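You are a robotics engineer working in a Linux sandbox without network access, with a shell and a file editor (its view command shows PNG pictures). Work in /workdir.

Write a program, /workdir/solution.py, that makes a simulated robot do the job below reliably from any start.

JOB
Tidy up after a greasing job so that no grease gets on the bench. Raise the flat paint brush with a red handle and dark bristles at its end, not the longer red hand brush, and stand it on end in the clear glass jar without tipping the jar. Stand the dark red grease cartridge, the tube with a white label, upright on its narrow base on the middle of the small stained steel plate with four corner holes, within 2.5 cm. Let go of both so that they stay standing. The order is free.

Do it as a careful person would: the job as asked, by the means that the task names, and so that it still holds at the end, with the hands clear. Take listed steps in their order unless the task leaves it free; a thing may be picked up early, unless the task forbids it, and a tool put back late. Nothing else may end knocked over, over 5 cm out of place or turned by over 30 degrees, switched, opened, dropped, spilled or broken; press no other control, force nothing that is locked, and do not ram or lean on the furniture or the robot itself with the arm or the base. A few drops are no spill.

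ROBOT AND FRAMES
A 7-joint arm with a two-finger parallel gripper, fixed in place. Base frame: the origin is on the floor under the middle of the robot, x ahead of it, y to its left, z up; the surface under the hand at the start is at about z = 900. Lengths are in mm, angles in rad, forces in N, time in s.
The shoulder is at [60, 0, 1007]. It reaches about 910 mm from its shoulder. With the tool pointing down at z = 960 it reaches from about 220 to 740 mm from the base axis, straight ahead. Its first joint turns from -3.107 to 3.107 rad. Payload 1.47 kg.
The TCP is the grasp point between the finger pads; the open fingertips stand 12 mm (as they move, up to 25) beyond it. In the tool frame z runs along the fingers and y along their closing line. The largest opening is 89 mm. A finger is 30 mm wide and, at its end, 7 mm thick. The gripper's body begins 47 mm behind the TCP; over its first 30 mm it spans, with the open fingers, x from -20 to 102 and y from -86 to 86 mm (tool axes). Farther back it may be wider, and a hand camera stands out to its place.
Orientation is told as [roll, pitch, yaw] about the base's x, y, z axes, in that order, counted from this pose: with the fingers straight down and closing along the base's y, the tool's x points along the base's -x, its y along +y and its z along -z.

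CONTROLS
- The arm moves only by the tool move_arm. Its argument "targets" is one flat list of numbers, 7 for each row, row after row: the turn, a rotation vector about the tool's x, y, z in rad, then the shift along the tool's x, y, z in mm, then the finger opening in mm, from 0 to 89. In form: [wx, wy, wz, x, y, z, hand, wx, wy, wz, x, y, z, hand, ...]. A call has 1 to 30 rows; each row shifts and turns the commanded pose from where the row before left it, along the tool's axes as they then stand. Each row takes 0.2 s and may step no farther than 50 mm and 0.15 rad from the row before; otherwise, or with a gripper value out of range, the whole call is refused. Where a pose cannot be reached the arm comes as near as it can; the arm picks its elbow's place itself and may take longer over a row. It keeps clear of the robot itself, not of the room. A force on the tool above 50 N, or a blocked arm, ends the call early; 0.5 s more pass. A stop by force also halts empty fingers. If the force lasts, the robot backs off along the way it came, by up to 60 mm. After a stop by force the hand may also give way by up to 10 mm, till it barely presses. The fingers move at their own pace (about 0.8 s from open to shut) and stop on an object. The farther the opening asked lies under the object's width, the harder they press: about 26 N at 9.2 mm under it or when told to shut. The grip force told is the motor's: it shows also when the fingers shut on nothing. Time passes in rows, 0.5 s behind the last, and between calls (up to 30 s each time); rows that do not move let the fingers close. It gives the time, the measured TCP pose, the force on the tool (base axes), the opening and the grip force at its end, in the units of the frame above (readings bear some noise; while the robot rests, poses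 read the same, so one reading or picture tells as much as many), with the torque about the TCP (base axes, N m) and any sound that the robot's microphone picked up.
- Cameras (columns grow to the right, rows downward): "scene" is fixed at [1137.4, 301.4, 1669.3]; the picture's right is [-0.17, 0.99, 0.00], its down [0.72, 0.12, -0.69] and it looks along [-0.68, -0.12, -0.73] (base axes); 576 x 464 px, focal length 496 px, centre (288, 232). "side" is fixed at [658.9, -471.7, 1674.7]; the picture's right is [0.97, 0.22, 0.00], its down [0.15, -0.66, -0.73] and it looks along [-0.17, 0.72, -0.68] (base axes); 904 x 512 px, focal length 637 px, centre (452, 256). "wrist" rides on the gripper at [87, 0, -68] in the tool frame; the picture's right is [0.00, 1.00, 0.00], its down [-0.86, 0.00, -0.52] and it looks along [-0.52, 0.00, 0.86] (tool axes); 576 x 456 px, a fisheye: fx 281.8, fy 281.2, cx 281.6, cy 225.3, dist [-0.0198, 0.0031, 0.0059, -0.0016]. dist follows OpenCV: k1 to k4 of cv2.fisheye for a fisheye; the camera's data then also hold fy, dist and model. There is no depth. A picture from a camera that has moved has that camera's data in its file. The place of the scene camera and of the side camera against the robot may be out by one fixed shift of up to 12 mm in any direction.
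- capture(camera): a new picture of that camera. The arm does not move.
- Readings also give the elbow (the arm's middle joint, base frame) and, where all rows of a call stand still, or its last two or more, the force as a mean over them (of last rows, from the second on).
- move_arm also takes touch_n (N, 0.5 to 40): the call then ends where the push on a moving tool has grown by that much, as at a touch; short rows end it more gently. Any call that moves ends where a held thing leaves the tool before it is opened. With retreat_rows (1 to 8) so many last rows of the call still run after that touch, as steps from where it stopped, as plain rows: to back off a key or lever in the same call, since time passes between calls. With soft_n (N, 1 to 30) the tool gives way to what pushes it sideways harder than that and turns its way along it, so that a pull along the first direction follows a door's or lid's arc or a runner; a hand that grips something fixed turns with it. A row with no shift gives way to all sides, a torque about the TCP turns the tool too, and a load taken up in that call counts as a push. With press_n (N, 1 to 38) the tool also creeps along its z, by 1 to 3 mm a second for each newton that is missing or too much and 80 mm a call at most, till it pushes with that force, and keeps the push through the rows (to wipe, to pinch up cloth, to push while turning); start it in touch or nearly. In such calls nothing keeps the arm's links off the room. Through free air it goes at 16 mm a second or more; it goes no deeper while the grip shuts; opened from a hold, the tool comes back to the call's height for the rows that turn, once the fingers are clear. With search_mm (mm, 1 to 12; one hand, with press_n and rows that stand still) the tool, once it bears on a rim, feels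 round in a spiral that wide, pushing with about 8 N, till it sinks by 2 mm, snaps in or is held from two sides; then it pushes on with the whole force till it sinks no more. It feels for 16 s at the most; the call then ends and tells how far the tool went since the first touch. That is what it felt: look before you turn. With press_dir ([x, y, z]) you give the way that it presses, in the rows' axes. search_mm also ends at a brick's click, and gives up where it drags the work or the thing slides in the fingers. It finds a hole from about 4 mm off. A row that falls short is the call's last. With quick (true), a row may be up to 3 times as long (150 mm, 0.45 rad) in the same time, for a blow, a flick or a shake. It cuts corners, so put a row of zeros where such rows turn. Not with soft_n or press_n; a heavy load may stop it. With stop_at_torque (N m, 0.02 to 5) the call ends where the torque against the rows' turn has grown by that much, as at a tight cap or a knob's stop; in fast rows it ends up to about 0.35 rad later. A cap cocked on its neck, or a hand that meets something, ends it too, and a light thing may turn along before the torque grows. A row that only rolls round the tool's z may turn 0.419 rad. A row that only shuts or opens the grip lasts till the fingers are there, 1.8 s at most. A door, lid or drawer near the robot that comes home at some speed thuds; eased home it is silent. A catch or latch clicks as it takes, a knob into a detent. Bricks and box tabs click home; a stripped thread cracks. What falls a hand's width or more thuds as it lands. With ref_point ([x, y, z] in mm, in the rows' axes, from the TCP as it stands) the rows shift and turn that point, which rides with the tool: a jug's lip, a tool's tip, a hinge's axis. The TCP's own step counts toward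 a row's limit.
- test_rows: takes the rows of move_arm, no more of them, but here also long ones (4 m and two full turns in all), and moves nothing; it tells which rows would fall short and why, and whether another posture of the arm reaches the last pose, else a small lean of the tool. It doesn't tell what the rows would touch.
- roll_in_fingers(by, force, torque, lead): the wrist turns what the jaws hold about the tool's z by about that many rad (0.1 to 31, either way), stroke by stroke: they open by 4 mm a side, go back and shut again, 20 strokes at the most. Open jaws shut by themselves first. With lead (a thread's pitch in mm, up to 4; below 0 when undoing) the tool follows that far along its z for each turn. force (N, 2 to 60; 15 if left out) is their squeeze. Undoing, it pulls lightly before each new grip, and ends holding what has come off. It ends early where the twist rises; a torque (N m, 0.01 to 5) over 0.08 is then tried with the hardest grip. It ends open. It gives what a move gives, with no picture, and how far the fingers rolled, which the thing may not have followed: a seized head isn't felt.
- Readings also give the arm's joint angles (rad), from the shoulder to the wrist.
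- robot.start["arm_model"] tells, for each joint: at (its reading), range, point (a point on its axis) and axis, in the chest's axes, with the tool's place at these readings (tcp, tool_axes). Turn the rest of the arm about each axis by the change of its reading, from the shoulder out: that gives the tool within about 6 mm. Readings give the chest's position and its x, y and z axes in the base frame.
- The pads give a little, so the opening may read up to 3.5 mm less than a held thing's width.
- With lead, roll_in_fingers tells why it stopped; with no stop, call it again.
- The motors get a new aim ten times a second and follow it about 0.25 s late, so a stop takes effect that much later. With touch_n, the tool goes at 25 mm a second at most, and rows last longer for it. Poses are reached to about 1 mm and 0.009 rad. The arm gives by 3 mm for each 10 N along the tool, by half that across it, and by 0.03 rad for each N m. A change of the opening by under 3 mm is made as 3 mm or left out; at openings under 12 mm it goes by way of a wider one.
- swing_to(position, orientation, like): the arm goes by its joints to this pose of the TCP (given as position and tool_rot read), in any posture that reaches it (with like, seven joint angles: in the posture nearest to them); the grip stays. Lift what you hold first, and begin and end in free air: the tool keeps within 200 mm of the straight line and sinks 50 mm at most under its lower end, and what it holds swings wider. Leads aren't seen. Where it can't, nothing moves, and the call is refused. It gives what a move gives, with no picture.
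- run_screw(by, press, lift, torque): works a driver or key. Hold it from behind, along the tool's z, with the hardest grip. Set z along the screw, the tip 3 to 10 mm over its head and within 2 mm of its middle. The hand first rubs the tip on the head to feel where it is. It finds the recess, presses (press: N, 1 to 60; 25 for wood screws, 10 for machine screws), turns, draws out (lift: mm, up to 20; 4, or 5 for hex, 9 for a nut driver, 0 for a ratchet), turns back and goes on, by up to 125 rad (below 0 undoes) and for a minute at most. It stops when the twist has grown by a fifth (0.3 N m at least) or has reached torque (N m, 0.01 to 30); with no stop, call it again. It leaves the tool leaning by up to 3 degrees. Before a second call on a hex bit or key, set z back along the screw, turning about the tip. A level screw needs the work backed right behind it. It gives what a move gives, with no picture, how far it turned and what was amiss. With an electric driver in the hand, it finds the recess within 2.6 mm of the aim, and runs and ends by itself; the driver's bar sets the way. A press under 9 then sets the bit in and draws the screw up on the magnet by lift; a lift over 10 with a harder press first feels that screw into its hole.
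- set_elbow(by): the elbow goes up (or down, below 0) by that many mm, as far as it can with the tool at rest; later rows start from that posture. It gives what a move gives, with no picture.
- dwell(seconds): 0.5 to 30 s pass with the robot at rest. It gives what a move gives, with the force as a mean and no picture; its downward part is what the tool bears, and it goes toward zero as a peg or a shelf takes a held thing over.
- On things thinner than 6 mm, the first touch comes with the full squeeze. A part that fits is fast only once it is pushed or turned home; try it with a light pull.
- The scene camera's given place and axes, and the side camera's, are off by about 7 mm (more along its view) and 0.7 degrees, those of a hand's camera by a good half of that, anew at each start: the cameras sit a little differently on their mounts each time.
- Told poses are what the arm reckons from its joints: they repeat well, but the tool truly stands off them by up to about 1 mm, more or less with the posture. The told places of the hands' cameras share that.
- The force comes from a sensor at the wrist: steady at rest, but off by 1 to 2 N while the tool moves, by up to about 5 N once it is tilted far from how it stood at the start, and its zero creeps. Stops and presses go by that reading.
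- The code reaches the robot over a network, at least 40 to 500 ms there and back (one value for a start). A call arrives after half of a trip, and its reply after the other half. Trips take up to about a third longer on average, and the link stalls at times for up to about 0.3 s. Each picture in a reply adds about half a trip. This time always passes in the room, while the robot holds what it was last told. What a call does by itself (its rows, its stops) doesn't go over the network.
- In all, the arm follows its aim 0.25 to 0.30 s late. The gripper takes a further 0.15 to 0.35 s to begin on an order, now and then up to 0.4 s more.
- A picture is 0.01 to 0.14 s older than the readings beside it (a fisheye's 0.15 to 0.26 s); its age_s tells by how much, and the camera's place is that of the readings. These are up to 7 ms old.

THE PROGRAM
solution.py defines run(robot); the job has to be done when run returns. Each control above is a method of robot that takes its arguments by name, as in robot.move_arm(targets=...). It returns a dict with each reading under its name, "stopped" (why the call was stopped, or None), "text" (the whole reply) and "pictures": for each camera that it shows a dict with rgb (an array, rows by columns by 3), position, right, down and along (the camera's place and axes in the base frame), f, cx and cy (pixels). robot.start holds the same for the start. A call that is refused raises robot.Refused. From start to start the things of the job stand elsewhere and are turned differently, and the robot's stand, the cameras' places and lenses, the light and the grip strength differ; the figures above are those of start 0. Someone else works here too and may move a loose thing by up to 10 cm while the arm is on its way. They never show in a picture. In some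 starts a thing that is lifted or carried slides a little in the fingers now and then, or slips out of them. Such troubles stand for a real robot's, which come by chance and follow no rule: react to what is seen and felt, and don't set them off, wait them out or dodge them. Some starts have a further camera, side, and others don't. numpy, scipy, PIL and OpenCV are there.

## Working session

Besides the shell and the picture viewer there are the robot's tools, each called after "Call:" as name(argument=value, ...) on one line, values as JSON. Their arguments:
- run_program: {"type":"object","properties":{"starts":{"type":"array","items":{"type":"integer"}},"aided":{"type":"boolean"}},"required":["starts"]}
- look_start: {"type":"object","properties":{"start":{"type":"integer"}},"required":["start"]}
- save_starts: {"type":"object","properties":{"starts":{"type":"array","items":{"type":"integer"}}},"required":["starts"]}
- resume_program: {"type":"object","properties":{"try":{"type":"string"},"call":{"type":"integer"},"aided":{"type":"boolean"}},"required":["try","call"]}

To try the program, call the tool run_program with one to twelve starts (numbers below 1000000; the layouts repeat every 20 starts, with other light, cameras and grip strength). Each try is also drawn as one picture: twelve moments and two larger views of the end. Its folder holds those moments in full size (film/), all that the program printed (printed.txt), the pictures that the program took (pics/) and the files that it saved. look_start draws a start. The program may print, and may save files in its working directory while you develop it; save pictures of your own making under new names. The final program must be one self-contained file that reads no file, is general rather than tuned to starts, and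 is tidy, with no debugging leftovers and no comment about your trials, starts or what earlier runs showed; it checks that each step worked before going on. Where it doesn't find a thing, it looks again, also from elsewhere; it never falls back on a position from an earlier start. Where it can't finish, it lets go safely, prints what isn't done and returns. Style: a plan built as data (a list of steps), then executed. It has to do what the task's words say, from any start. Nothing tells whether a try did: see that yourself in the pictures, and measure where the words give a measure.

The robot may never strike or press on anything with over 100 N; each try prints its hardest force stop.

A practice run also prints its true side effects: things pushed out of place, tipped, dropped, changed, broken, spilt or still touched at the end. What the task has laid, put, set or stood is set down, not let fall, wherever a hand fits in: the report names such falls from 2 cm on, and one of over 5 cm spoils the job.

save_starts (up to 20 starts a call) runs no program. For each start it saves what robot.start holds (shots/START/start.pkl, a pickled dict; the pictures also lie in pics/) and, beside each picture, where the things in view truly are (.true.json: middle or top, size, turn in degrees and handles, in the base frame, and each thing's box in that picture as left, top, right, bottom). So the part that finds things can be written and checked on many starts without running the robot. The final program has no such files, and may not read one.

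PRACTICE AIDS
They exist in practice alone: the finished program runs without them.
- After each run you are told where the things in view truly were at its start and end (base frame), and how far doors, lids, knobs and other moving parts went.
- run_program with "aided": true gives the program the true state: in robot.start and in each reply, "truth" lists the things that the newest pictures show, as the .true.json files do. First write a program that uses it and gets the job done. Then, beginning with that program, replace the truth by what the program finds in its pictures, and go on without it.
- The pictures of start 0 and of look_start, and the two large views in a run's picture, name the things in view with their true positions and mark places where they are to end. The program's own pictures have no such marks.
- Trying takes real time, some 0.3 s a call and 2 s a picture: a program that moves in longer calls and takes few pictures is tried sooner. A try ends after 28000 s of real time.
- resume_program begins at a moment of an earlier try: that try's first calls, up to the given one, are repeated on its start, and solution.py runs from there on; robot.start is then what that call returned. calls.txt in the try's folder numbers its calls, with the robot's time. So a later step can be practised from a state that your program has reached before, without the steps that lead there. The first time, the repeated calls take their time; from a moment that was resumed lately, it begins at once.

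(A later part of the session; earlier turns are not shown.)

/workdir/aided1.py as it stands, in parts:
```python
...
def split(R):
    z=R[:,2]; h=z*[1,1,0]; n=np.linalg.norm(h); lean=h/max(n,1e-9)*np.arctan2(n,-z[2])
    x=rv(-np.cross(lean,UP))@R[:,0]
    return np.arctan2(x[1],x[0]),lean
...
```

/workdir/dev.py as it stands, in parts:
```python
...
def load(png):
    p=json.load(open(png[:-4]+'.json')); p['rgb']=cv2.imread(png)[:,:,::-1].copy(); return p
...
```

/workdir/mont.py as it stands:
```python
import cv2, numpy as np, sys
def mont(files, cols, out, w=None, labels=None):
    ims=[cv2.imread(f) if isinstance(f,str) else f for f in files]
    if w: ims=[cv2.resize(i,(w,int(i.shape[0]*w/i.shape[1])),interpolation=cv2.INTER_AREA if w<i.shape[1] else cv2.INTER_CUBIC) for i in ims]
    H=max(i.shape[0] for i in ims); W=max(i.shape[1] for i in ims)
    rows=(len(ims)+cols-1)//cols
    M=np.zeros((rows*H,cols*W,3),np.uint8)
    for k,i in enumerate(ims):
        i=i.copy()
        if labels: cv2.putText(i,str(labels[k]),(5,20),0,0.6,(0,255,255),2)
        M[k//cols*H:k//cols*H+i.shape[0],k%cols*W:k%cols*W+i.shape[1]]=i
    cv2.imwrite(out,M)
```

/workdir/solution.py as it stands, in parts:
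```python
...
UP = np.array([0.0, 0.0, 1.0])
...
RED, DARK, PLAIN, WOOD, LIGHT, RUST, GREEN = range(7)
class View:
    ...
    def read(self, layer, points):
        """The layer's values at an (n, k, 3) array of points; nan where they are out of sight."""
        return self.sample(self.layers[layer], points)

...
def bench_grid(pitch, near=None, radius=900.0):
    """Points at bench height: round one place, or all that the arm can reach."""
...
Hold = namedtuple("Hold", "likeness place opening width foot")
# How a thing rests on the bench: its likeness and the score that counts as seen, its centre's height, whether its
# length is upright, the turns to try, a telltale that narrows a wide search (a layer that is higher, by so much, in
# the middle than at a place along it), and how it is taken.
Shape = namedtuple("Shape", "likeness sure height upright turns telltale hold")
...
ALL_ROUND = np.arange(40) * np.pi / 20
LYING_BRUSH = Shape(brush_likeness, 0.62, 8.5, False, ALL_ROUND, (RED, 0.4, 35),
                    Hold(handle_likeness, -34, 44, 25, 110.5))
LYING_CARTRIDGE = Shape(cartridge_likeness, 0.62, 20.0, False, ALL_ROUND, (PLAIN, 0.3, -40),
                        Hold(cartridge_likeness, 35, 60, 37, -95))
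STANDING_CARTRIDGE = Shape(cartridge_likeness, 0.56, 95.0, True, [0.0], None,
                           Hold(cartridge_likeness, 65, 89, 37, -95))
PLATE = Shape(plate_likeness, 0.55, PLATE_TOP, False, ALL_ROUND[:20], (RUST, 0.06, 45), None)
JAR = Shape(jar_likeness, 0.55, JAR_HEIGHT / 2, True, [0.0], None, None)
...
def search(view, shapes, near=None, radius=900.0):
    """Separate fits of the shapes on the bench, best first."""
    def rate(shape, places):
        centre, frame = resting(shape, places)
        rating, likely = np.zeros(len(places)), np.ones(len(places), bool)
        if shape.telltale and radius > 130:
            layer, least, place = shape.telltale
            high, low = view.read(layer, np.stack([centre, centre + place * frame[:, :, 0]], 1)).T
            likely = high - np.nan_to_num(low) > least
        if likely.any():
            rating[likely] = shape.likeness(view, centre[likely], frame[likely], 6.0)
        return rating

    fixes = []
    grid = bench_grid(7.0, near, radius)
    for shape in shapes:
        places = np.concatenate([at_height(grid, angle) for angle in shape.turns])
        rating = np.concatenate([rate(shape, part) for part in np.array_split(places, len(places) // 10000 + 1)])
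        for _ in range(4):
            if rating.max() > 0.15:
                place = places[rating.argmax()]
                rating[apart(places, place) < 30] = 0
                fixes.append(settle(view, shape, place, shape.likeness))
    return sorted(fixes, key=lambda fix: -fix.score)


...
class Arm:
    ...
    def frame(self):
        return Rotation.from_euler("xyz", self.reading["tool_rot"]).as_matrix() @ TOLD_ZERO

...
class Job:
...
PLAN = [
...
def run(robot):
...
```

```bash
# foot at the last check, and how it leans, and rests off centre at the height of a rim, when it is let go.
Stand = namedtuple("Stand", "base floor hover entry lean rest")
ON_PLATE = Stand("plate", PLATE_TOP, 18.0, 18.0, 0.0, 0.0)
IN_JAR = Stand("jar", JAR_FLOOR, JAR_HEIGHT + 22, 50.0, 0.08, 22.0)

# Where the wrist camera looks from, counted from the thing: outward from the robot and round it.
VANTAGES = {"brush": (0, 0), "jar": (0, 0), "plate": (0, 0), "cartridge": (-100, -140)}
CHECK_VANTAGES = (-90, -150), (-90, 150), (60, -170), (-180, 0)
SWEEP = [SHOULDER + reach * toward(angle) for reach, angle in product((520, 700), np.arange(-0.5, 1.9, 0.45))]
OBSTACLES = {"jar": (JAR_RADIUS, JAR_HEIGHT), "cartridge": (TUBE[0], 195.0)}
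HELD = 0.4               # the least score of a thing seen right at the fingers
MAX_ROLL = 0.28
HIGHEST_PITCH = np.pi / 2 + 0.2


@dataclass
class Load:
    """What the fingers hold: its pose and the gripped point in the tool frame, and where it was taken from."""
    name: str
    shape: Shape
    centre: np.ndarray
    frame: np.ndarray
    pivot: np.ndarray
    origin: np.ndarray
    attitude: np.ndarray
    first_fit: np.ndarray = None
    slide: np.ndarray = None

    def poses(self, slides):
        """For rows of shifts along the tool's axes and a turn about the closing line."""
        turn = Rotation.from_rotvec(slides[:, 3:] * (0, 1, 0)).as_matrix()
        return self.pivot + turn @ (self.centre - self.pivot) + slides[:, :3], turn @ self.frame

    @property
    def pose(self):
        centre, frame = self.poses(self.slide[None])
        return centre[0], frame[0]

    @property
    def foot(self):
        centre, frame = self.pose
        return centre + self.shape.hold.foot * frame[:, 0]

    @property
    def upright_pitch(self):
        down = self.foot - self.pose[0]
        return np.arctan2(-down[0], down[2])


class Job:
    def __init__(self, robot):
        self.arm = Arm(robot)
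        self.cameras = [camera for camera in robot.start["pictures"] if camera != "wrist"]
        self.known = {}          # the newest fix of each thing
        self.sighted = {}        # where each fixed camera last saw it
        self.load = None
        self.heading = None      # of the hand, where the load is set down
        views = {camera: View(robot.start["pictures"][camera]) for camera in self.cameras}
        for name in SHAPES:
            for fix in self.leads(name, views)[:1]:
                self.known[name] = fix

    # ------------------------------------------------------------ looking

    def fixed_views(self):
        return {camera: View(self.arm.picture(camera)) for camera in self.cameras}

    def leads(self, name, views):
        """Where the fixed cameras suggest that a thing is, likeliest first."""
        fixes = []
        for camera, view in views.items():
            found = search(view, SHAPES[name])
            fixes += found
            if found and found[0].score >= found[0].shape.sure:
                self.sighted[name, camera] = found[0].centre

        def support(fix):
            others = [other.score for other in fixes if other is not fix and apart(other.centre, fix.centre) < 60]
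            return fix.score + 0.3 * max(others, default=0)

        return sorted(fixes, key=support, reverse=True)

    def look_at(self, place, vantage=(0, 0)):
        """A picture from high over a place."""
        over = place + vantage[0] * toward(azimuth(place)) + vantage[1] * toward(azimuth(place) + np.pi / 2)
        heading = azimuth(over)
        self.arm.fly(at_height(over - CAMERA_AHEAD * toward(heading), CLEAR), (heading, 0, CAMERA_DOWN))
        return self.wrist_view()

    def wrist_view(self):
        return View(self.arm.picture("wrist"), self.arm.clouds())

    def past_load(self, view):
        """The same picture with the load blanked out."""
        centre, frame = self.load.pose
        cloud = rod_cloud(self.arm.position + self.arm.frame @ centre, self.arm.frame @ frame,
                          self.load.shape.hold.width / 2 + 3, abs(self.load.shape.hold.foot))
        return View(view.picture, [*self.arm.clouds(), cloud])

    def places_to_look(self, name):
        if name in self.known:
            yield self.known[name].centre
        yield from (fix.centre for fix in self.leads(name, self.fixed_views())[:3])
        yield from SWEEP

    def locate(self, name):
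        """Find a thing with the wrist camera, from right over it."""
        for place in self.places_to_look(name):
            for _ in range(2):
                fix = spot(self.look_at(place, VANTAGES[name]), name, place, 260)
                if not fix:
                    break
                if apart(fix.centre, place) < 60:
                    self.known[name] = fix
                    print(f"the {name} is at {fix.centre.round()} (match {fix.score:.2f})")
                    return
                place = fix.centre
        raise Missing(f"the {name} is not to be seen")

    def has_moved(self, name, view):
        """Whether the wrist camera or a fixed one now sees the thing in another place."""
        place = self.known[name].centre
        fix = spot(view, name, place, 130)
        if fix:
            return apart(fix.centre, place) > 12
        moved = False
        for camera, fixed in self.fixed_views().items():
            fix = spot(fixed, name, place, 130)
            if fix:
                before = self.sighted.get((name, camera))
                moved |= apart(fix.centre, place) > 50 or (before is not None and apart(fix.centre, before) > 12)
                self.sighted[name, camera] = fix.centre
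        return moved

    # ------------------------------------------------------------ choosing poses

    def awkwardness(self, position, attitude, spared, room):
        """Grows where a pose is beyond reach, cramps the arm, or leaves less room than that beside other things."""
        frame = frame_of(attitude)
        hand = position + HAND @ frame.T
        cost = max(0, stretch(position, frame) - FULL_STRETCH + 4) / 3
        cost += max(0, 400 - np.linalg.norm(wrist_of(position, frame))) / 100
        for name, (radius, height) in OBSTACLES.items():
            if name in self.known and name not in spared:
                free = np.maximum(apart(hand, self.known[name].centre) - radius, hand[:, 2] - BENCH - height)
                cost += 2 * max(0, 1 - free.min() / room)
        return cost

    def plan_grasp(self, name):
        """The TCP's place and the attitude for taking a thing, leaning no more than is needed."""
        fix = self.known[name]
        hold, length = fix.shape.hold, fix.frame[:, 0]
        target = fix.centre + hold.place * length
        outward = azimuth(target)
        if fix.shape.upright:
            # Where the hand must lean far, the camera goes inward, so as not to look along the thing.
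            depth = 0.0
            attitudes = [(outward, 0, pitch) for pitch in np.arange(0, 0.21, 0.02)]
            attitudes += [(outward + turn, 0, -pitch) for turn in (-2.7, 2.7) for pitch in np.arange(0.22, 0.9, 0.02)]
        else:
            depth = finger_reach(hold.opening) - fix.shape.height
            heading = outward + np.clip(wrap(bearing(-hold.foot * length) - outward), -TURN_LIMIT, TURN_LIMIT)
            attitudes = list(product([heading], np.linspace(-1, 1, 15) * MAX_ROLL, np.linspace(-0.4, 0.48, 23)))

        def cost(attitude):
            position = target - depth * frame_of(attitude)[:, 2]
            worst = max(self.awkwardness(position + lift * UP, attitude, [name], 12) for lift in (0, 25))
            return worst + 2 * abs(attitude[1]) + abs(attitude[2])

        attitude = min(attitudes, key=cost)
        return target - depth * frame_of(attitude)[:, 2], attitude

    def plan_heading(self, stand):
        """The hand's heading for standing the load: a level hand comes in from the side where the load lay."""
        load, base = self.load, self.known[stand.base].centre
        outward = azimuth(base)
        if load.shape.upright:
            turns, liked = np.arange(-2.7, 2.71, 0.1), wrap(load.attitude[0] - azimuth(load.origin))
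        else:
            turns = np.outer((-1, 1), np.arange(0.95, 1.6, 0.1)).ravel()
            liked = np.copysign(1.15, wrap(outward - azimuth(load.origin)))

        def cost(turn):
            attitude = outward + turn, 0, load.upright_pitch
            position = at_height(base, BENCH + stand.entry) - frame_of(attitude) @ load.foot
            return self.awkwardness(position, attitude, [load.name, stand.base], 80) + 0.3 * abs(turn - liked)

        return outward + min(turns, key=cost)

    # ------------------------------------------------------------ taking

    def reach_for(self, name):
        """Bring the open fingers round a thing, following it if it is moved meanwhile."""
        arm = self.arm
        for _ in range(5):
            fix = self.known[name]
            hold = fix.shape.hold
            position, attitude = self.plan_grasp(name)
            over = position - 85 * frame_of(attitude)[:, 2] if fix.shape.upright else position + 100 * UP
            if apart(arm.position, over) > 25 or abs(wrap(arm.attitude[0] - attitude[0])) > 0.3:
                arm.rise(over[2] + 40)
                arm.move(at_height(over, arm.position[2]), attitude)
            arm.opening = hold.opening
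            arm.move(over, attitude, pace=20)
            seen = spot(self.wrist_view(), name, fix.centre, 130)
            if not seen:
                self.locate(name)
                continue
            self.known[name] = seen
            if seen.shape is not fix.shape or apart(seen.centre, fix.centre) > 15:
                continue
            position, attitude = self.plan_grasp(name)
            if self.lower_onto(seen, position, attitude, over):
                return
            print(f"the {name} is not between the fingers")
            arm.move(over, pace=15)
        raise Setback(f"the fingers did not get round the {name}")

    def lower_onto(self, fix, position, attitude, over):
        """Go down by feel; tells whether the thing then is between the fingers."""
        arm, hold = self.arm, fix.shape.hold
        if fix.shape.upright:
            arm.move(position + 0.8 * (over - position), attitude, pace=10)
            if arm.move(position, attitude, pace=5, touch=3):
                return False
        else:
            arm.move(position + 60 * UP, attitude, pace=10)
            if not arm.move(position - 12 * UP, attitude, pace=4, touch=3) or arm.fingertip_height() > BENCH + 9:
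                return False
            ease = finger_reach(hold.width) - finger_reach(hold.opening) + 0.8 - 9 * abs(attitude[1])
            arm.move(arm.position + ease * UP)
        turn = 0.0 if fix.shape.upright else bearing(fix.frame[:, 0])
        close = settle(self.wrist_view(), fix.shape, at_height(fix.centre, turn), hold.likeness)
        gripped = [f.centre + hold.place * f.frame[:, 0] for f in (fix, close)]
        return close.score > HELD and apart(*gripped) < 8 and fix.frame[:, 0] @ close.frame[:, 0] > np.cos(0.2)

    def pick_up(self, name):
        arm, fix = self.arm, self.known[name]
        hold = fix.shape.hold
        arm.grip(0)
        # The closing fingers have centred the thing and squared it up.
        closing = arm.frame.T @ unit(arm.frame[:, 1] * FLAT)
        pivot = arm.frame.T @ (fix.centre + hold.place * fix.frame[:, 0] - arm.position)
        pivot -= closing * pivot[1] / closing[1]
        length = unit(arm.frame.T @ fix.frame[:, 0] * (1, 0, 1))
        frame = np.column_stack([length, (0, 1, 0), np.cross(length, (0, 1, 0))])
        self.load = Load(name, fix.shape, pivot - hold.place * length, frame, pivot, arm.position, arm.attitude)
        self.look_at_load()
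        self.carry(arm.position + 18 * UP, pace=5)

    def feel_load(self):
        reading = self.arm.reading
        return abs(reading["finger_gap"] - self.load.shape.hold.width) < 9 and reading["gripper_force"] > 5

    def carry(self, *pose, **how):
        touched = self.arm.move(*pose, **how)
        if not self.feel_load():
            raise Setback(f"the {self.load.name} slipped out")
        return touched

    def look_at_load(self):
        """Measure how the load has slid since it was gripped. Gives the picture with the load blanked out."""
        def pose_of(slides):
            centre, frame = load.poses(slides)
            return arm.position + centre @ arm.frame.T, arm.frame @ frame

        arm, load = self.arm, self.load
        view = self.wrist_view()
        guess = np.zeros(4) if load.first_fit is None else load.first_fit + load.slide
        for spread in ((4, 1.5, 3, 0.06), (10, 2, 8, 0.2)):
            score, fit = refine(view, load.shape.hold.likeness, pose_of, guess, spread, slack=spread[2])
            if score > HELD and self.feel_load():
                if load.first_fit is None:
                    load.first_fit = fit
                load.slide = (fit - load.first_fit) * (1, 0, 1, 1)
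                print(f"   load {score:.2f} {fit.round(2)} slide {load.slide.round(2)} gap {arm.reading['finger_gap']}")
                return self.past_load(view)
        raise Setback(f"the {load.name} does not sit in the fingers")

    # ------------------------------------------------------------ standing

    def foot_height(self):
        return (self.arm.position + self.arm.frame @ self.load.foot)[2] - BENCH

    def carry_low(self, place, heading, height):
        """Take an upright load slowly across the bench, and higher if it meets something."""
        load = self.load
        for lift in (height, height + 90):
            self.carry(self.arm.position + max(0, lift - self.foot_height()) * UP, pace=8)
            if not self.carry(at_height(place, BENCH + lift), (heading, 0, load.upright_pitch),
                              pace=5, point=load.foot, touch=4):
                return
            self.look_at_load()
        raise Setback(f"the {load.name}'s way is blocked")

    def view_from_beside(self, stand):
        """Stop short of the stand, where the wrist camera sees it past the load; tells whether it was seen."""
        arm, load, base = self.arm, self.load, self.known[stand.base].centre
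        away = unit((load.origin - base) * FLAT)
        if load.shape.upright:
            beside = base + min(130, apart(load.origin, base)) * away
            self.carry_low(beside, azimuth(beside) + load.attitude[0] - azimuth(load.origin), stand.hover)
        else:
            beside = base + 160 * away
            heading = min(bearing(away) + np.array([-1, 1]) * np.pi / 2, key=lambda a: abs(wrap(a - azimuth(base))))
            self.carry(arm.position + max(0, BENCH + JAR_HEIGHT + 40 - arm.position[2]) * UP, pace=15)
            pitch = max(CAMERA_DOWN, load.attitude[2])
            dip = -(frame_of((0, 0, pitch)) @ load.foot)[2]
            self.carry(at_height(beside + 30 * toward(heading), BENCH + JAR_HEIGHT + 30 + max(dip, 20)),
                       (heading, 0, pitch), pace=20)
        fix = spot(self.look_at_load(), stand.base, base, 130)
        print("   beside", fix and (fix.score, fix.centre.round(1)))
        if fix and apart(fix.centre, base) > 7:
            self.known[stand.base] = fix
        return bool(fix)

    def aim_foot(self, stand, height, leaning=False, **how):
        """Put the load's foot over the stand at a height: upright and in the middle, or as it is to be let go."""
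        pitch = min(self.load.upright_pitch - leaning * stand.lean, HIGHEST_PITCH)
        lean = self.load.upright_pitch - pitch
        offset = stand.rest - (JAR_HEIGHT - JAR_FLOOR) * np.tan(lean) if leaning and stand.rest else 0.0
        goal = at_height(self.known[stand.base].centre + offset * toward(self.heading), BENCH + height)
        return self.carry(goal, (self.heading, 0, pitch), point=self.load.foot, **how)

    def bring_to(self, stand):
        """Bring the load upright to just over where it is to stand, following that if it is moved meanwhile."""
        load = self.load
        for attempt in range(4):
            if not self.view_from_beside(stand) and attempt:
                break
            self.heading = self.plan_heading(stand)
            if load.shape.upright:
                self.carry_low(self.known[stand.base].centre, self.heading, stand.hover)
            else:
                self.aim_foot(stand, JAR_HEIGHT + 25, pace=20)
                self.look_at_load()
                self.aim_foot(stand, max(stand.hover, 40), pace=10)
            touched = self.aim_foot(stand, stand.entry, pace=4, touch=2.5)
            if not touched and not self.has_moved(stand.base, self.look_at_load()):
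                return
            print(f"the {stand.base} is not under the {load.name}")
            if not load.shape.upright:
                self.carry(self.arm.position + (JAR_HEIGHT + 30 - self.foot_height()) * UP, pace=10)
        raise Setback(f"the {load.name} did not get to the {stand.base}")

    def set_down(self, stand):
        """Lower the load until the stand bears it."""
        for touch in (1.5, 2.5, 3.5):
            self.aim_foot(stand, stand.floor + 12, leaning=True, pace=4)
            pitch = self.load.upright_pitch
            touched = self.aim_foot(stand, stand.floor - 14, leaning=True, pace=2.5, touch=touch)
            self.look_at_load()
            print("   foot", touched, round(self.foot_height(), 1), self.arm.reading["joint angles"])
            if touched and abs(self.foot_height() - stand.floor) < 10 and abs(self.load.upright_pitch - pitch) < 0.06:
                return
        raise Setback(f"the {stand.base} does not bear the {self.load.name}")

    def let_go(self):
        """Open, draw the fingers back the way that they point, and rise."""
        arm = self.arm
        arm.grip(min(OPEN, self.load.shape.hold.width + 35))
        self.load = None
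        level = abs(arm.frame[2, 2]) < 0.5
        arm.move(arm.position - (140 if level else 70) * unit(arm.frame[:, 2] - 0.1 * level * UP), pace=12)
        arm.opening = OPEN
        arm.rise(CLEAR)

    def recover(self):
        """After a setback: put back what is still held, and get the open hand clear."""
        arm, load = self.arm, self.load
        if load and self.feel_load():
            if apart(arm.position, load.origin) > 10:
                lift = 25 if load.shape.upright else JAR_HEIGHT + 50
                arm.rise(load.origin[2] + lift + (0 if load.shape.upright else 100))
                arm.move(load.origin + lift * UP, load.attitude, pace=12)
            arm.move(load.origin - 5 * UP, load.attitude, pace=4, touch=2.5)
        if load:
            self.let_go()
        arm.rise(CLEAR)
        arm.grip(OPEN)

    # ------------------------------------------------------------ checking the outcome

    def check_cartridge(self):
        for vantage in CHECK_VANTAGES:
            place = self.known["plate"].centre
            view = self.look_at(place, vantage)
            tube = spot(view, "cartridge", place, 130)
            if not tube:
                continue
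            self.known["cartridge"] = tube
            if not tube.shape.upright:
                raise Setback("the cartridge has fallen over")
            cloud = rod_cloud(tube.centre + PLATE_TOP * UP, tube.frame, TUBE[0] + 5, 98)
            plate = spot(View(view.picture, [*self.arm.clouds(), cloud]), "plate", place, 130)
            if plate:
                self.known["plate"] = plate
                off = apart(tube.centre, plate.centre)
                print(f"the cartridge stands {off:.0f} mm from the middle of the plate ({tube.score:.2f} {plate.score:.2f})")
                if off > 17:
                    raise Setback("the cartridge is off the middle of the plate")
                return
        raise Setback("the cartridge is not seen standing on the plate")

    def check_brush(self):
        for vantage in CHECK_VANTAGES:
            place = self.known["jar"].centre
            score, off = fit_brush_in_jar(self.look_at(place, vantage), place)
            print("   in jar", round(score, 2), round(off))
            if score > 0.6 and off < JAR_RADIUS:
                print("the brush stands in the jar")
                return
        raise Setback("the brush is not seen standing in the jar")


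# ---------------------------------------------------------------- the plan

Goal = namedtuple("Goal", "title steps check")

PLAN = [
    Goal("stand the grease cartridge on the middle of the steel plate", [
        (Job.locate, "plate"),
        (Job.locate, "cartridge"),
        (Job.reach_for, "cartridge"),
        (Job.pick_up, "cartridge"),
        (Job.bring_to, ON_PLATE),
        (Job.set_down, ON_PLATE),
        (Job.let_go,),
    ], Job.check_cartridge),
    Goal("stand the paint brush in the glass jar", [
        (Job.locate, "jar"),
        (Job.locate, "brush"),
        (Job.reach_for, "brush"),
        (Job.pick_up, "brush"),
        (Job.bring_to, IN_JAR),
        (Job.set_down, IN_JAR),
        (Job.let_go,),
    ], Job.check_brush),
]


def execute(job, steps):
    """Run steps in their order. Gives the setback that ended them, or None."""
    try:
        for action, *arguments in steps:
            action(job, *arguments)
    except (Setback, job.arm.robot.Refused) as setback:
        print("setback:", setback)
        return setback
    return None


def pursue(job, goal):
    for _ in range(6):
        setback = execute(job, [*goal.steps, (goal.check,)])
        if not setback:
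            return
        if execute(job, [(Job.recover,)]):
            execute(job, [(Job.recover,)])
        if isinstance(setback, Missing):
            return


def run(robot):
    job = Job(robot)
    undone = PLAN
    for _ in range(2):
        for goal in undone:
            pursue(job, goal)
        undone = [goal for goal in PLAN if execute(job, [(goal.check,)])]
    for goal in undone:
        print("not done:", goal.title)
E
python3 -c "
import solution as S, pickle, time
class R: pass
r=R(); r.start=pickle.load(open('shots/0/start.pkl','rb'))
t=time.time(); j=S.Job(r); print(time.time()-t,{k:(round(v.score,2),v.centre.round()) for k,v in j.known.items()}); print(j.plan_grasp('brush'),j.plan_grasp('cartridge'),j.arm.attitude)
"
```

```text
18.928058385849 {'brush': (0.8, array([740.,  23., 908.])), 'cartridge': (0.95, array([459., 458., 995.])), 'plate': (1.0, array([358., 367., 905.])), 'jar': (0.9, array([555., 239., 945.]))}
(array([749.72109899,  54.1374057 , 923.25266525]), (np.float64(1.2741108188920243), np.float64(0.0), np.float64(0.07999999999999996))) (array([ 459.22673122,  457.56295977, 1060.        ]), (np.float64(0.8533802286704455), 0, np.float64(0.0))) [3.14359665e+00 1.99999600e-03 2.00000400e-03]
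```

Call:
run_program(starts=[0,8,6])

```text
start 0: the program ran to its end; ended at 156 s after 70 calls; force stops 0; side effects: none; picture: runs/009_start0/film.png
truly, at the start (base frame, mm): paint brush middle [739.0, 15.0, 908.0], turned -107.0 degrees; brush jar middle [556.0, 231.0, 945.0], turned -72.0 degrees; grease cartridge middle [462.0, 446.0, 995.0], turned -124.0 degrees; steel plate middle [361.0, 357.0, 902.0], turned -148.0 degrees; hand brush middle [578.0, 451.0, 939.0], turned -45.0 degrees
truly, at the end (base frame, mm): paint brush middle [554.0, 258.0, 1014.0], turned -88.0 degrees; brush jar middle [555.0, 232.0, 945.0], turned -73.0 degrees; grease cartridge middle [358.0, 355.0, 1000.0], turned -122.0 degrees; steel plate middle [361.0, 357.0, 902.0], turned -148.0 degrees; test key middle [770.0, 261.0, 930.0], slid to -0.0 (shut 0.0, open 2.0)
truly, parts that move: test key slides from 0 (shut) to 2 (open) mm: -0 at the start, -0 to -0 on the way, -0 at the end; flux remover bottle trigger turns from 0 (shut) to 20 (open) degrees: -0 at the start, -0 to -0 on the way, -0 at the end; brass insert slides from 0 (shut) to 6 (open) mm: 0 at the start, 0 to 0 on the way, 0 at the end
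the plate is at [359. 357. 905.] (match 0.83)
the cartridge is at [461. 443. 995.] (match 0.77)
   load 0.66 [ 2.48  0.81 -1.42 -0.03] slide [0. 0. 0. 0.] gap 36.4
   load 0.67 [ 3.    0.68 -2.29 -0.03] slide [ 0.53 -0.   -0.87 -0.  ] gap 36.4
   beside None
   load 0.69 [ 2.08  0.83 -1.29 -0.02] slide [-0.4   0.    0.12  0.  ] gap 36.4
   load 0.69 [ 2.15  0.92 -0.87 -0.02] slide [-0.33  0.    0.55  0.  ] gap 36.4
   foot True 5.0 [0.408, -0.045, 0.452, 1.806, 0.021, 1.382, -0.021]
the cartridge stands 3 mm from the middle of the plate (0.88 0.75)
the jar is at [554. 232. 945.] (match 0.95)
the brush is at [737.  17. 908.] (match 0.82)
   load 0.67 [0.28 0.91 0.05 0.03] slide [0. 0. 0. 0.] gap 25.6
   load 0.67 [-0.87  1.4   0.29  0.03] slide [-1.15  0.    0.24 -0.  ] gap 25.6
   beside (0.9394595623016357, array([555. , 228.6, 945. ]))
   load 0.67 [-1.11  1.47  0.21  0.01] slide [-1.39  0.    0.16 -0.02] gap 25.6
   load 0.66 [-0.2   1.32 -0.14  0.03] slide [-0.49  0.   -0.19 -0.  ] gap 25.6
   load 0.66 [-0.41  0.83 -0.39  0.02] slide [-0.69 -0.   -0.44 -0.01] gap 25.6
   foot True 7.0 [-0.23, 0.283, 0.25, 2.004, 1.485, 1.51, -2.274]
   in jar 0.9 13
the brush stands in the jar
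the cartridge stands 5 mm from the middle of the plate (0.88 0.77)
   in jar 0.9 13
the brush stands in the jar
the cartridge stands 3 mm from the middle of the plate (0.87 0.77)
   in jar 0.9 12
the brush stands in the jar

start 8: the program ran to its end; ended at 190 s after 76 calls; force stops 0; side effects: none; picture: runs/009_start8/film.png
truly, at the start (base frame, mm): paint brush middle [622.0, 167.0, 908.0], turned -28.0 degrees; brush jar middle [471.0, 304.0, 945.0], turned -90.0 degrees; grease cartridge middle [180.0, 763.0, 995.0], turned 81.0 degrees; steel plate middle [283.0, 487.0, 902.0], turned 36.0 degrees; hand brush middle [543.0, 486.0, 939.0], turned -45.0 degrees
truly, at the end (base frame, mm): paint brush middle [469.0, 332.0, 1014.0], turned -77.0 degrees; brush jar middle [473.0, 308.0, 945.0], turned -91.0 degrees; grease cartridge middle [286.0, 491.0, 1000.0], turned 64.0 degrees; steel plate middle [283.0, 487.0, 902.0], turned 36.0 degrees; test key middle [735.0, 297.0, 930.0], slid to -0.0 (shut 0.0, open 2.0); hand brush middle [543.0, 486.0, 939.0], turned -45.0 degrees
truly, parts that move: servo horn turns from -70 (shut) to 70 (open) degrees: 22 at the start, 22 to 22 on the way, 22 at the end; sweep key slides from 0 (shut) to 2 (open) mm: -0 at the start, -0 to -0 on the way, -0 at the end; servo dial turns from 0 (shut) to 120 (open) degrees: 0 at the start, 0 to 0 on the way, 0 at the end; servo tester switch slides from 0 (shut) to 10 (open) mm: 0 at the start, 0 to 0 on the way, 0 at the end; output key slides from 0 (shut) to 2 (open) mm: -0 at the start, -0 to -0 on the way, -0 at the end; supply switch slides from 0 (shut) to 10 (open) mm: -0 at the start, -0 to -0 on the way, -0 at the end; voltage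 dial turns from 0 (shut) to 120 (open) degrees: 0 at the start, 0 to 0 on the way, 0 at the end; test key slides from 0 (shut) to 2 (open) mm: -0 at the start, -0 to -0 on the way, -0 at the end
the plate is at [285. 490. 905.] (match 0.80)
the cartridge is at [185. 763. 995.] (match 0.73)
   load 0.68 [ 2.    0.18  3.75 -0.03] slide [0. 0. 0. 0.] gap 36.5
   load 0.69 [ 9.96  1.24 16.17 -0.08] slide [ 7.96  0.   12.41 -0.05] gap 36.5
   beside None
   load 0.76 [19.54  0.05 26.15 -0.1 ] slide [17.54 -0.   22.39 -0.07] gap 36.5
   load 0.76 [22.14  0.32 36.02 -0.08] slide [20.14  0.   32.26 -0.06] gap 36.5
   foot True 4.8 [0.881, -0.112, 0.173, 1.944, 0.337, 0.89, 2.459]
the cartridge stands 5 mm from the middle of the plate (0.87 0.74)
the jar is at [475. 307. 945.] (match 0.98)
the brush is at [624. 169. 908.] (match 0.91)
   load 0.65 [-2.87 -0.23  4.48  0.06] slide [0. 0. 0. 0.] gap 26.1
   load 0.70 [-3.69  0.08  4.83  0.04] slide [-0.82  0.    0.35 -0.02] gap 26.1
   beside (0.810191810131073, array([477.6, 305. , 945. ]))
   load 0.70 [-2.28  0.43  5.16  0.09] slide [0.58 0.   0.67 0.03] gap 25.2
   load 0.69 [-1.82 -0.01  4.9   0.09] slide [1.05 0.   0.42 0.03] gap 25.2
   load 0.67 [-1.61  0.13  5.07  0.1 ] slide [1.26 0.   0.59 0.03] gap 25.2
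   foot True 10.9 [1.148, 0.321, -1.091, 2.091, 1.62, 1.787, -2.265]
   in jar 0.95 12
the brush stands in the jar
the cartridge stands 6 mm from the middle of the plate (0.86 0.77)
   in jar 0.94 12
the brush stands in the jar
the cartridge stands 7 mm from the middle of the plate (0.86 0.76)
   in jar 0.94 12
the brush stands in the jar

start 6: the program ran to its end; ended at 218 s after 86 calls; force stops 0; side effects: none; picture: runs/009_start6/film.png
truly, at the start (base frame, mm): paint brush middle [713.0, -53.0, 908.0], turned -90.0 degrees; brush jar middle [606.0, 93.0, 945.0], turned 88.0 degrees; grease cartridge middle [238.0, 446.0, 995.0], turned -172.0 degrees; steel plate middle [322.0, 266.0, 902.0], turned -167.0 degrees
truly, at the end (base frame, mm): paint brush middle [614.0, 120.0, 1014.0], turned -100.0 degrees; brush jar middle [610.0, 96.0, 945.0], turned 87.0 degrees; grease cartridge middle [325.0, 268.0, 1000.0], turned 165.0 degrees; steel plate middle [322.0, 266.0, 902.0], turned -167.0 degrees; test key middle [735.0, 155.0, 930.0], slid to -0.0 (shut 0.0, open 2.0); spare fuse middle [803.0, 89.0, 918.0], turned -45.0 degrees; fuse tester middle [757.0, 177.0, 916.0], turned -45.0 degrees; spare fuse middle [834.0, 57.0, 918.0], turned -45.0 degrees
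truly, parts that move: servo horn turns from -70 (shut) to 70 (open) degrees: 22 at the start, 22 to 22 on the way, 22 at the end; sweep key slides from 0 (shut) to 2 (open) mm: -0 at the start, -0 to -0 on the way, -0 at the end; servo dial turns from 0 (shut) to 120 (open) degrees: 0 at the start, 0 to 0 on the way, 0 at the end; servo tester switch slides from 0 (shut) to 10 (open) mm: 0 at the start, 0 to 0 on the way, 0 at the end; test key slides from 0 (shut) to 2 (open) mm: -0 at the start, -0 to -0 on the way, -0 at the end; flux remover bottle trigger turns from 0 (shut) to 20 (open) degrees: -0 at the start, -0 to -0 on the way, -0 at the end; brass insert slides from 0 (shut) to 6 (open) mm: 0 at the start, 0 to 0 on the way, 0 at the end
the plate is at [326. 270. 905.] (match 0.77)
the cartridge is at [241. 446. 995.] (match 0.69)
   load 0.63 [ 2.9  -0.35 -2.34 -0.03] slide [0. 0. 0. 0.] gap 36.8
   load 0.65 [ 3.73 -0.78 -2.98 -0.03] slide [ 0.83 -0.   -0.63  0.  ] gap 36.8
   beside (0.7256338596343994, array([321.8, 270.7, 905. ]))
   load 0.69 [ 1.97  0.31 -1.13 -0.02] slide [-0.93  0.    1.21  0.01] gap 36.8
   load 0.68 [ 1.48  0.18 -0.56 -0.02] slide [-1.42  0.    1.78  0.01] gap 36.8
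   foot True 3.2 [0.75, -0.33, 0.031, 2.089, 0.014, 1.395, -0.014]
the cartridge stands 3 mm from the middle of the plate (0.83 0.77)
the jar is at [609.  96. 945.] (match 0.91)
the brush is at [717. -50. 908.] (match 0.86)
the brush is not between the fingers
the brush is at [ 771. -119.  908.] (match 0.77)
   load 0.62 [-2.4  -0.05  2.46  0.05] slide [0. 0. 0. 0.] gap 26.0
   load 0.70 [-2.44 -0.42  3.6   0.04] slide [-0.03 -0.    1.14 -0.  ] gap 26.0
   beside (0.8588946461677551, array([610.7,  93.1, 945. ]))
   load 0.66 [-4.46  0.27  3.15  0.04] slide [-2.06  0.    0.69 -0.01] gap 26.0
   load 0.69 [-3.86 -0.08  3.18  0.04] slide [-1.46 -0.    0.72 -0.  ] gap 26.0
   load 0.64 [-3.73  0.36  2.77  0.05] slide [-1.33  0.    0.31 -0.  ] gap 26.0
   foot True 8.0 [-0.243, 0.29, -0.023, 1.96, 1.513, 1.546, -2.251]
   in jar 0.9 12
the brush stands in the jar
the cartridge stands 5 mm from the middle of the plate (0.83 0.74)
   in jar 0.93 12
the brush stands in the jar
the cartridge stands 3 mm from the middle of the plate (0.83 0.76)
   in jar 0.91 12
the brush stands in the jar
```

```bash
cd /workdir && cat runs/009_start8/calls.txt | cut -c1-220 | head -40; ls runs/009_start8/pics/*.png | head -30; python3 -c "
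from mont import mont
import glob
F=[f for f in sorted(glob.glob('runs/009_start8/pics/*.png')) if '/000_' not in f]
mont(F[:15],5,'view/a.png',w=400,labels=[f.split('/')[-1] for f in F])"
```

```text
1 17.9 s move_arm
2 23.4 s move_arm
3 23.9 s capture
4 26.5 s move_arm
5 26.9 s capture
6 35.2 s move_arm
7 36.4 s move_arm
8 38.1 s move_arm
9 38.5 s capture
10 41.3 s move_arm
11 44.9 s move_arm
12 45.3 s capture
13 47.6 s move_arm
14 47.9 s capture
15 49.9 s move_arm
16 51.0 s move_arm
17 57.9 s move_arm
18 60.2 s move_arm
19 60.5 s capture
20 63.0 s move_arm
21 69.9 s move_arm
22 71.6 s move_arm
23 72.7 s move_arm
24 73.1 s capture
25 74.7 s capture
26 75.3 s capture
27 78.8 s move_arm
28 80.2 s move_arm
29 80.5 s capture
30 82.5 s move_arm
31 84.6 s move_arm
32 86.2 s move_arm
33 92.9 s move_arm
34 93.2 s capture
35 97.2 s move_arm
36 97.6 s capture
37 100.4 s move_arm
38 100.7 s capture
39 108.0 s move_arm
40 110.8 s move_arm
runs/009_start8/pics/000_scene.png
runs/009_start8/pics/000_side.png
runs/009_start8/pics/000_wrist.png
runs/009_start8/pics/005_wrist.png
runs/009_start8/pics/007_wrist.png
runs/009_start8/pics/012_wrist.png
runs/009_start8/pics/016_wrist.png
runs/009_start8/pics/019_wrist.png
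runs/009_start8/pics/025_wrist.png
runs/009_start8/pics/032_wrist.png
runs/009_start8/pics/033_scene.png
runs/009_start8/pics/034_side.png
runs/009_start8/pics/038_wrist.png
runs/009_start8/pics/045_wrist.png
runs/009_start8/pics/047_wrist.png
runs/009_start8/pics/050_wrist.png
runs/009_start8/pics/054_wrist.png
runs/009_start8/pics/059_wrist.png
runs/009_start8/pics/062_wrist.png
runs/009_start8/pics/067_wrist.png
runs/009_start8/pics/069_wrist.png
runs/009_start8/pics/073_wrist.png
runs/009_start8/pics/074_scene.png
runs/009_start8/pics/075_side.png
runs/009_start8/pics/078_wrist.png
runs/009_start8/pics/087_wrist.png
runs/009_start8/pics/089_wrist.png
runs/009_start8/pics/092_wrist.png
runs/009_start8/pics/095_wrist.png
runs/009_start8/pics/097_wrist.png
```

View /workdir/view/a.png

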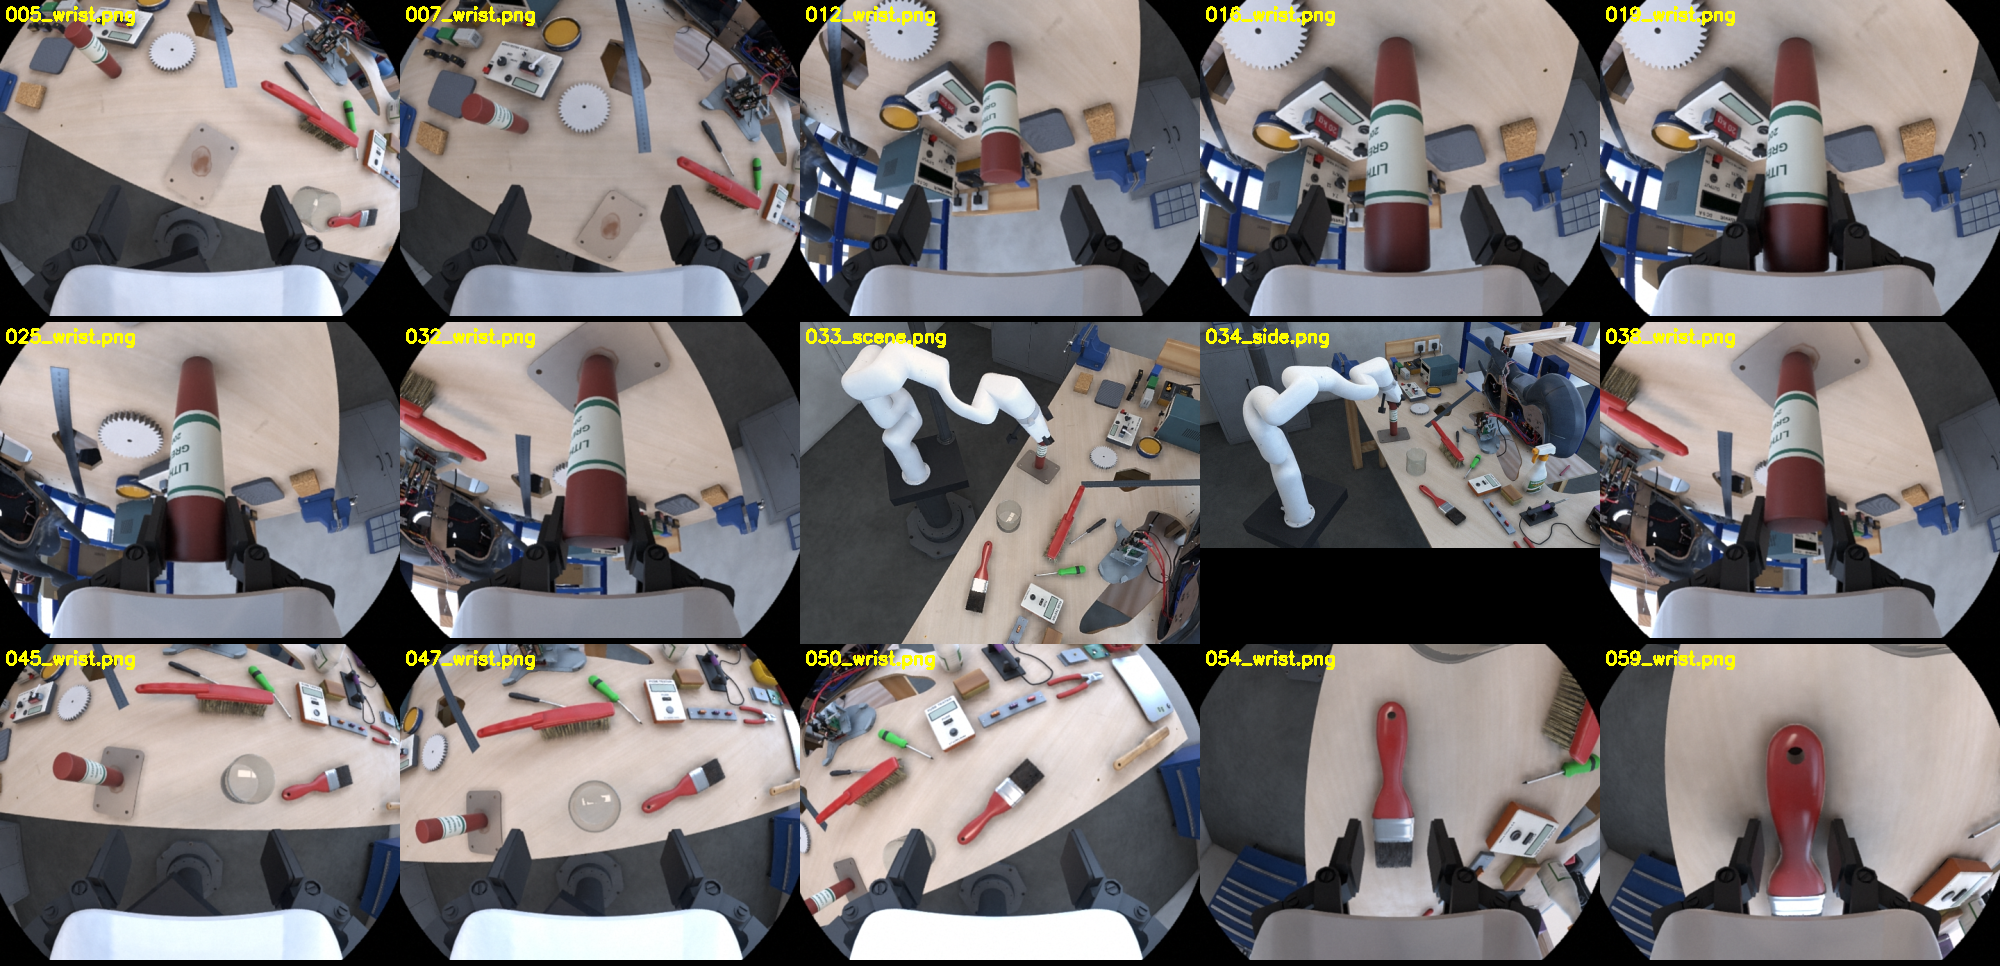

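```bash
cd /workdir && python3 - <<'E'
s=open('solution.py').read()
s=s.replace('''a telltale that narrows a wide search (a layer that is higher, by so much, in
# the middle than at a place along it), and how it is taken.''','''a telltale that narrows a wide search (a layer that is higher, by so much, at
# one place along it than at another), and how it is taken.''')
s=s.replace("(RED, 0.4, 35)","(RED, 0.4, 0, 35)").replace("(PLAIN, 0.3, -40)","(RED, 0.4, -40, 25)").replace("(RUST, 0.06, 45)","(RUST, 0.06, 0, 45)")
s=s.replace('''95.0, True, [0.0], None,
                           Hold(cartridge_likeness, 65,''','''95.0, True, [0.0], (RED, 0.3, 90, 10),
                           Hold(cartridge_likeness, 60,''')
s=s.replace('''            layer, least, place = shape.telltale
            high, low = view.read(layer, np.stack([centre, centre + place * frame[:, :, 0]], 1)).T
''','''            layer, least, *marks = shape.telltale
            high, low = view.read(layer, np.stack([centre + mark * frame[:, :, 0] for mark in marks], 1)).T
''')
s=s.replace('''    grid = bench_grid(7.0, near, radius)
''','''    grid = bench_grid(7.0, near, radius)
    if near is None:
        grid = grid[np.isfinite(view.read(LIGHT, (grid + 40 * UP)[:, None])[:, 0])]
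''')
s=s.replace('''        undone = [goal for goal in PLAN if execute(job, [(goal.check,)])]
''','''        undone = [goal for goal in PLAN if execute(job, [(goal.check,)])]
        if not undone:
            print("both stand as they should")
            return
''')
open('solution.py','w').write(s)
E
OMP_NUM_THREADS=1 python3 -c "
import solution as S, pickle, time, cProfile,pstats
class R: pass
r=R(); r.start=pickle.load(open('shots/0/start.pkl','rb'))
cProfile.run('j=S.Job(r)','/tmp/p'); pstats.Stats('/tmp/p').sort_stats('cumtime').print_stats(14)
" | tail -22
```

```text
         904395 function calls (904393 primitive calls) in 14.083 seconds

   Ordered by: cumulative time
   List reduced from 194 to 14 due to restriction <14>

   ncalls  tottime  percall  cumtime  percall filename:lineno(function)
        1    0.000    0.000   14.083   14.083 {built-in method builtins.exec}
        1    0.000    0.000   14.083   14.083 <string>:1(<module>)
        1    0.000    0.000   14.083   14.083 /workdir/solution.py:552(__init__)
        4    0.003    0.001   13.932    3.483 /workdir/solution.py:569(leads)
        8    0.388    0.049   13.925    1.741 /workdir/solution.py:306(search)
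      385    0.179    0.000    9.012    0.023 /workdir/solution.py:308(rate)
      592    0.020    0.000    4.563    0.008 /workdir/solution.py:169(likeness)
     1776    1.050    0.001    4.525    0.003 /workdir/solution.py:156(part_likeness)
     6870    0.013    0.000    4.090    0.001 /workdir/solution.py:121(read)
     6872    0.036    0.000    4.080    0.001 /workdir/solution.py:117(sample)
      171    0.071    0.000    3.503    0.020 /workdir/solution.py:234(plate_likeness)
     6872    2.679    0.000    3.249    0.000 /workdir/solution.py:106(pixels)
     2048    0.365    0.000    2.487    0.001 /workdir/solution.py:125(astride)
       40    0.001    0.000    2.249    0.056 /workdir/solution.py:299(settle)
```

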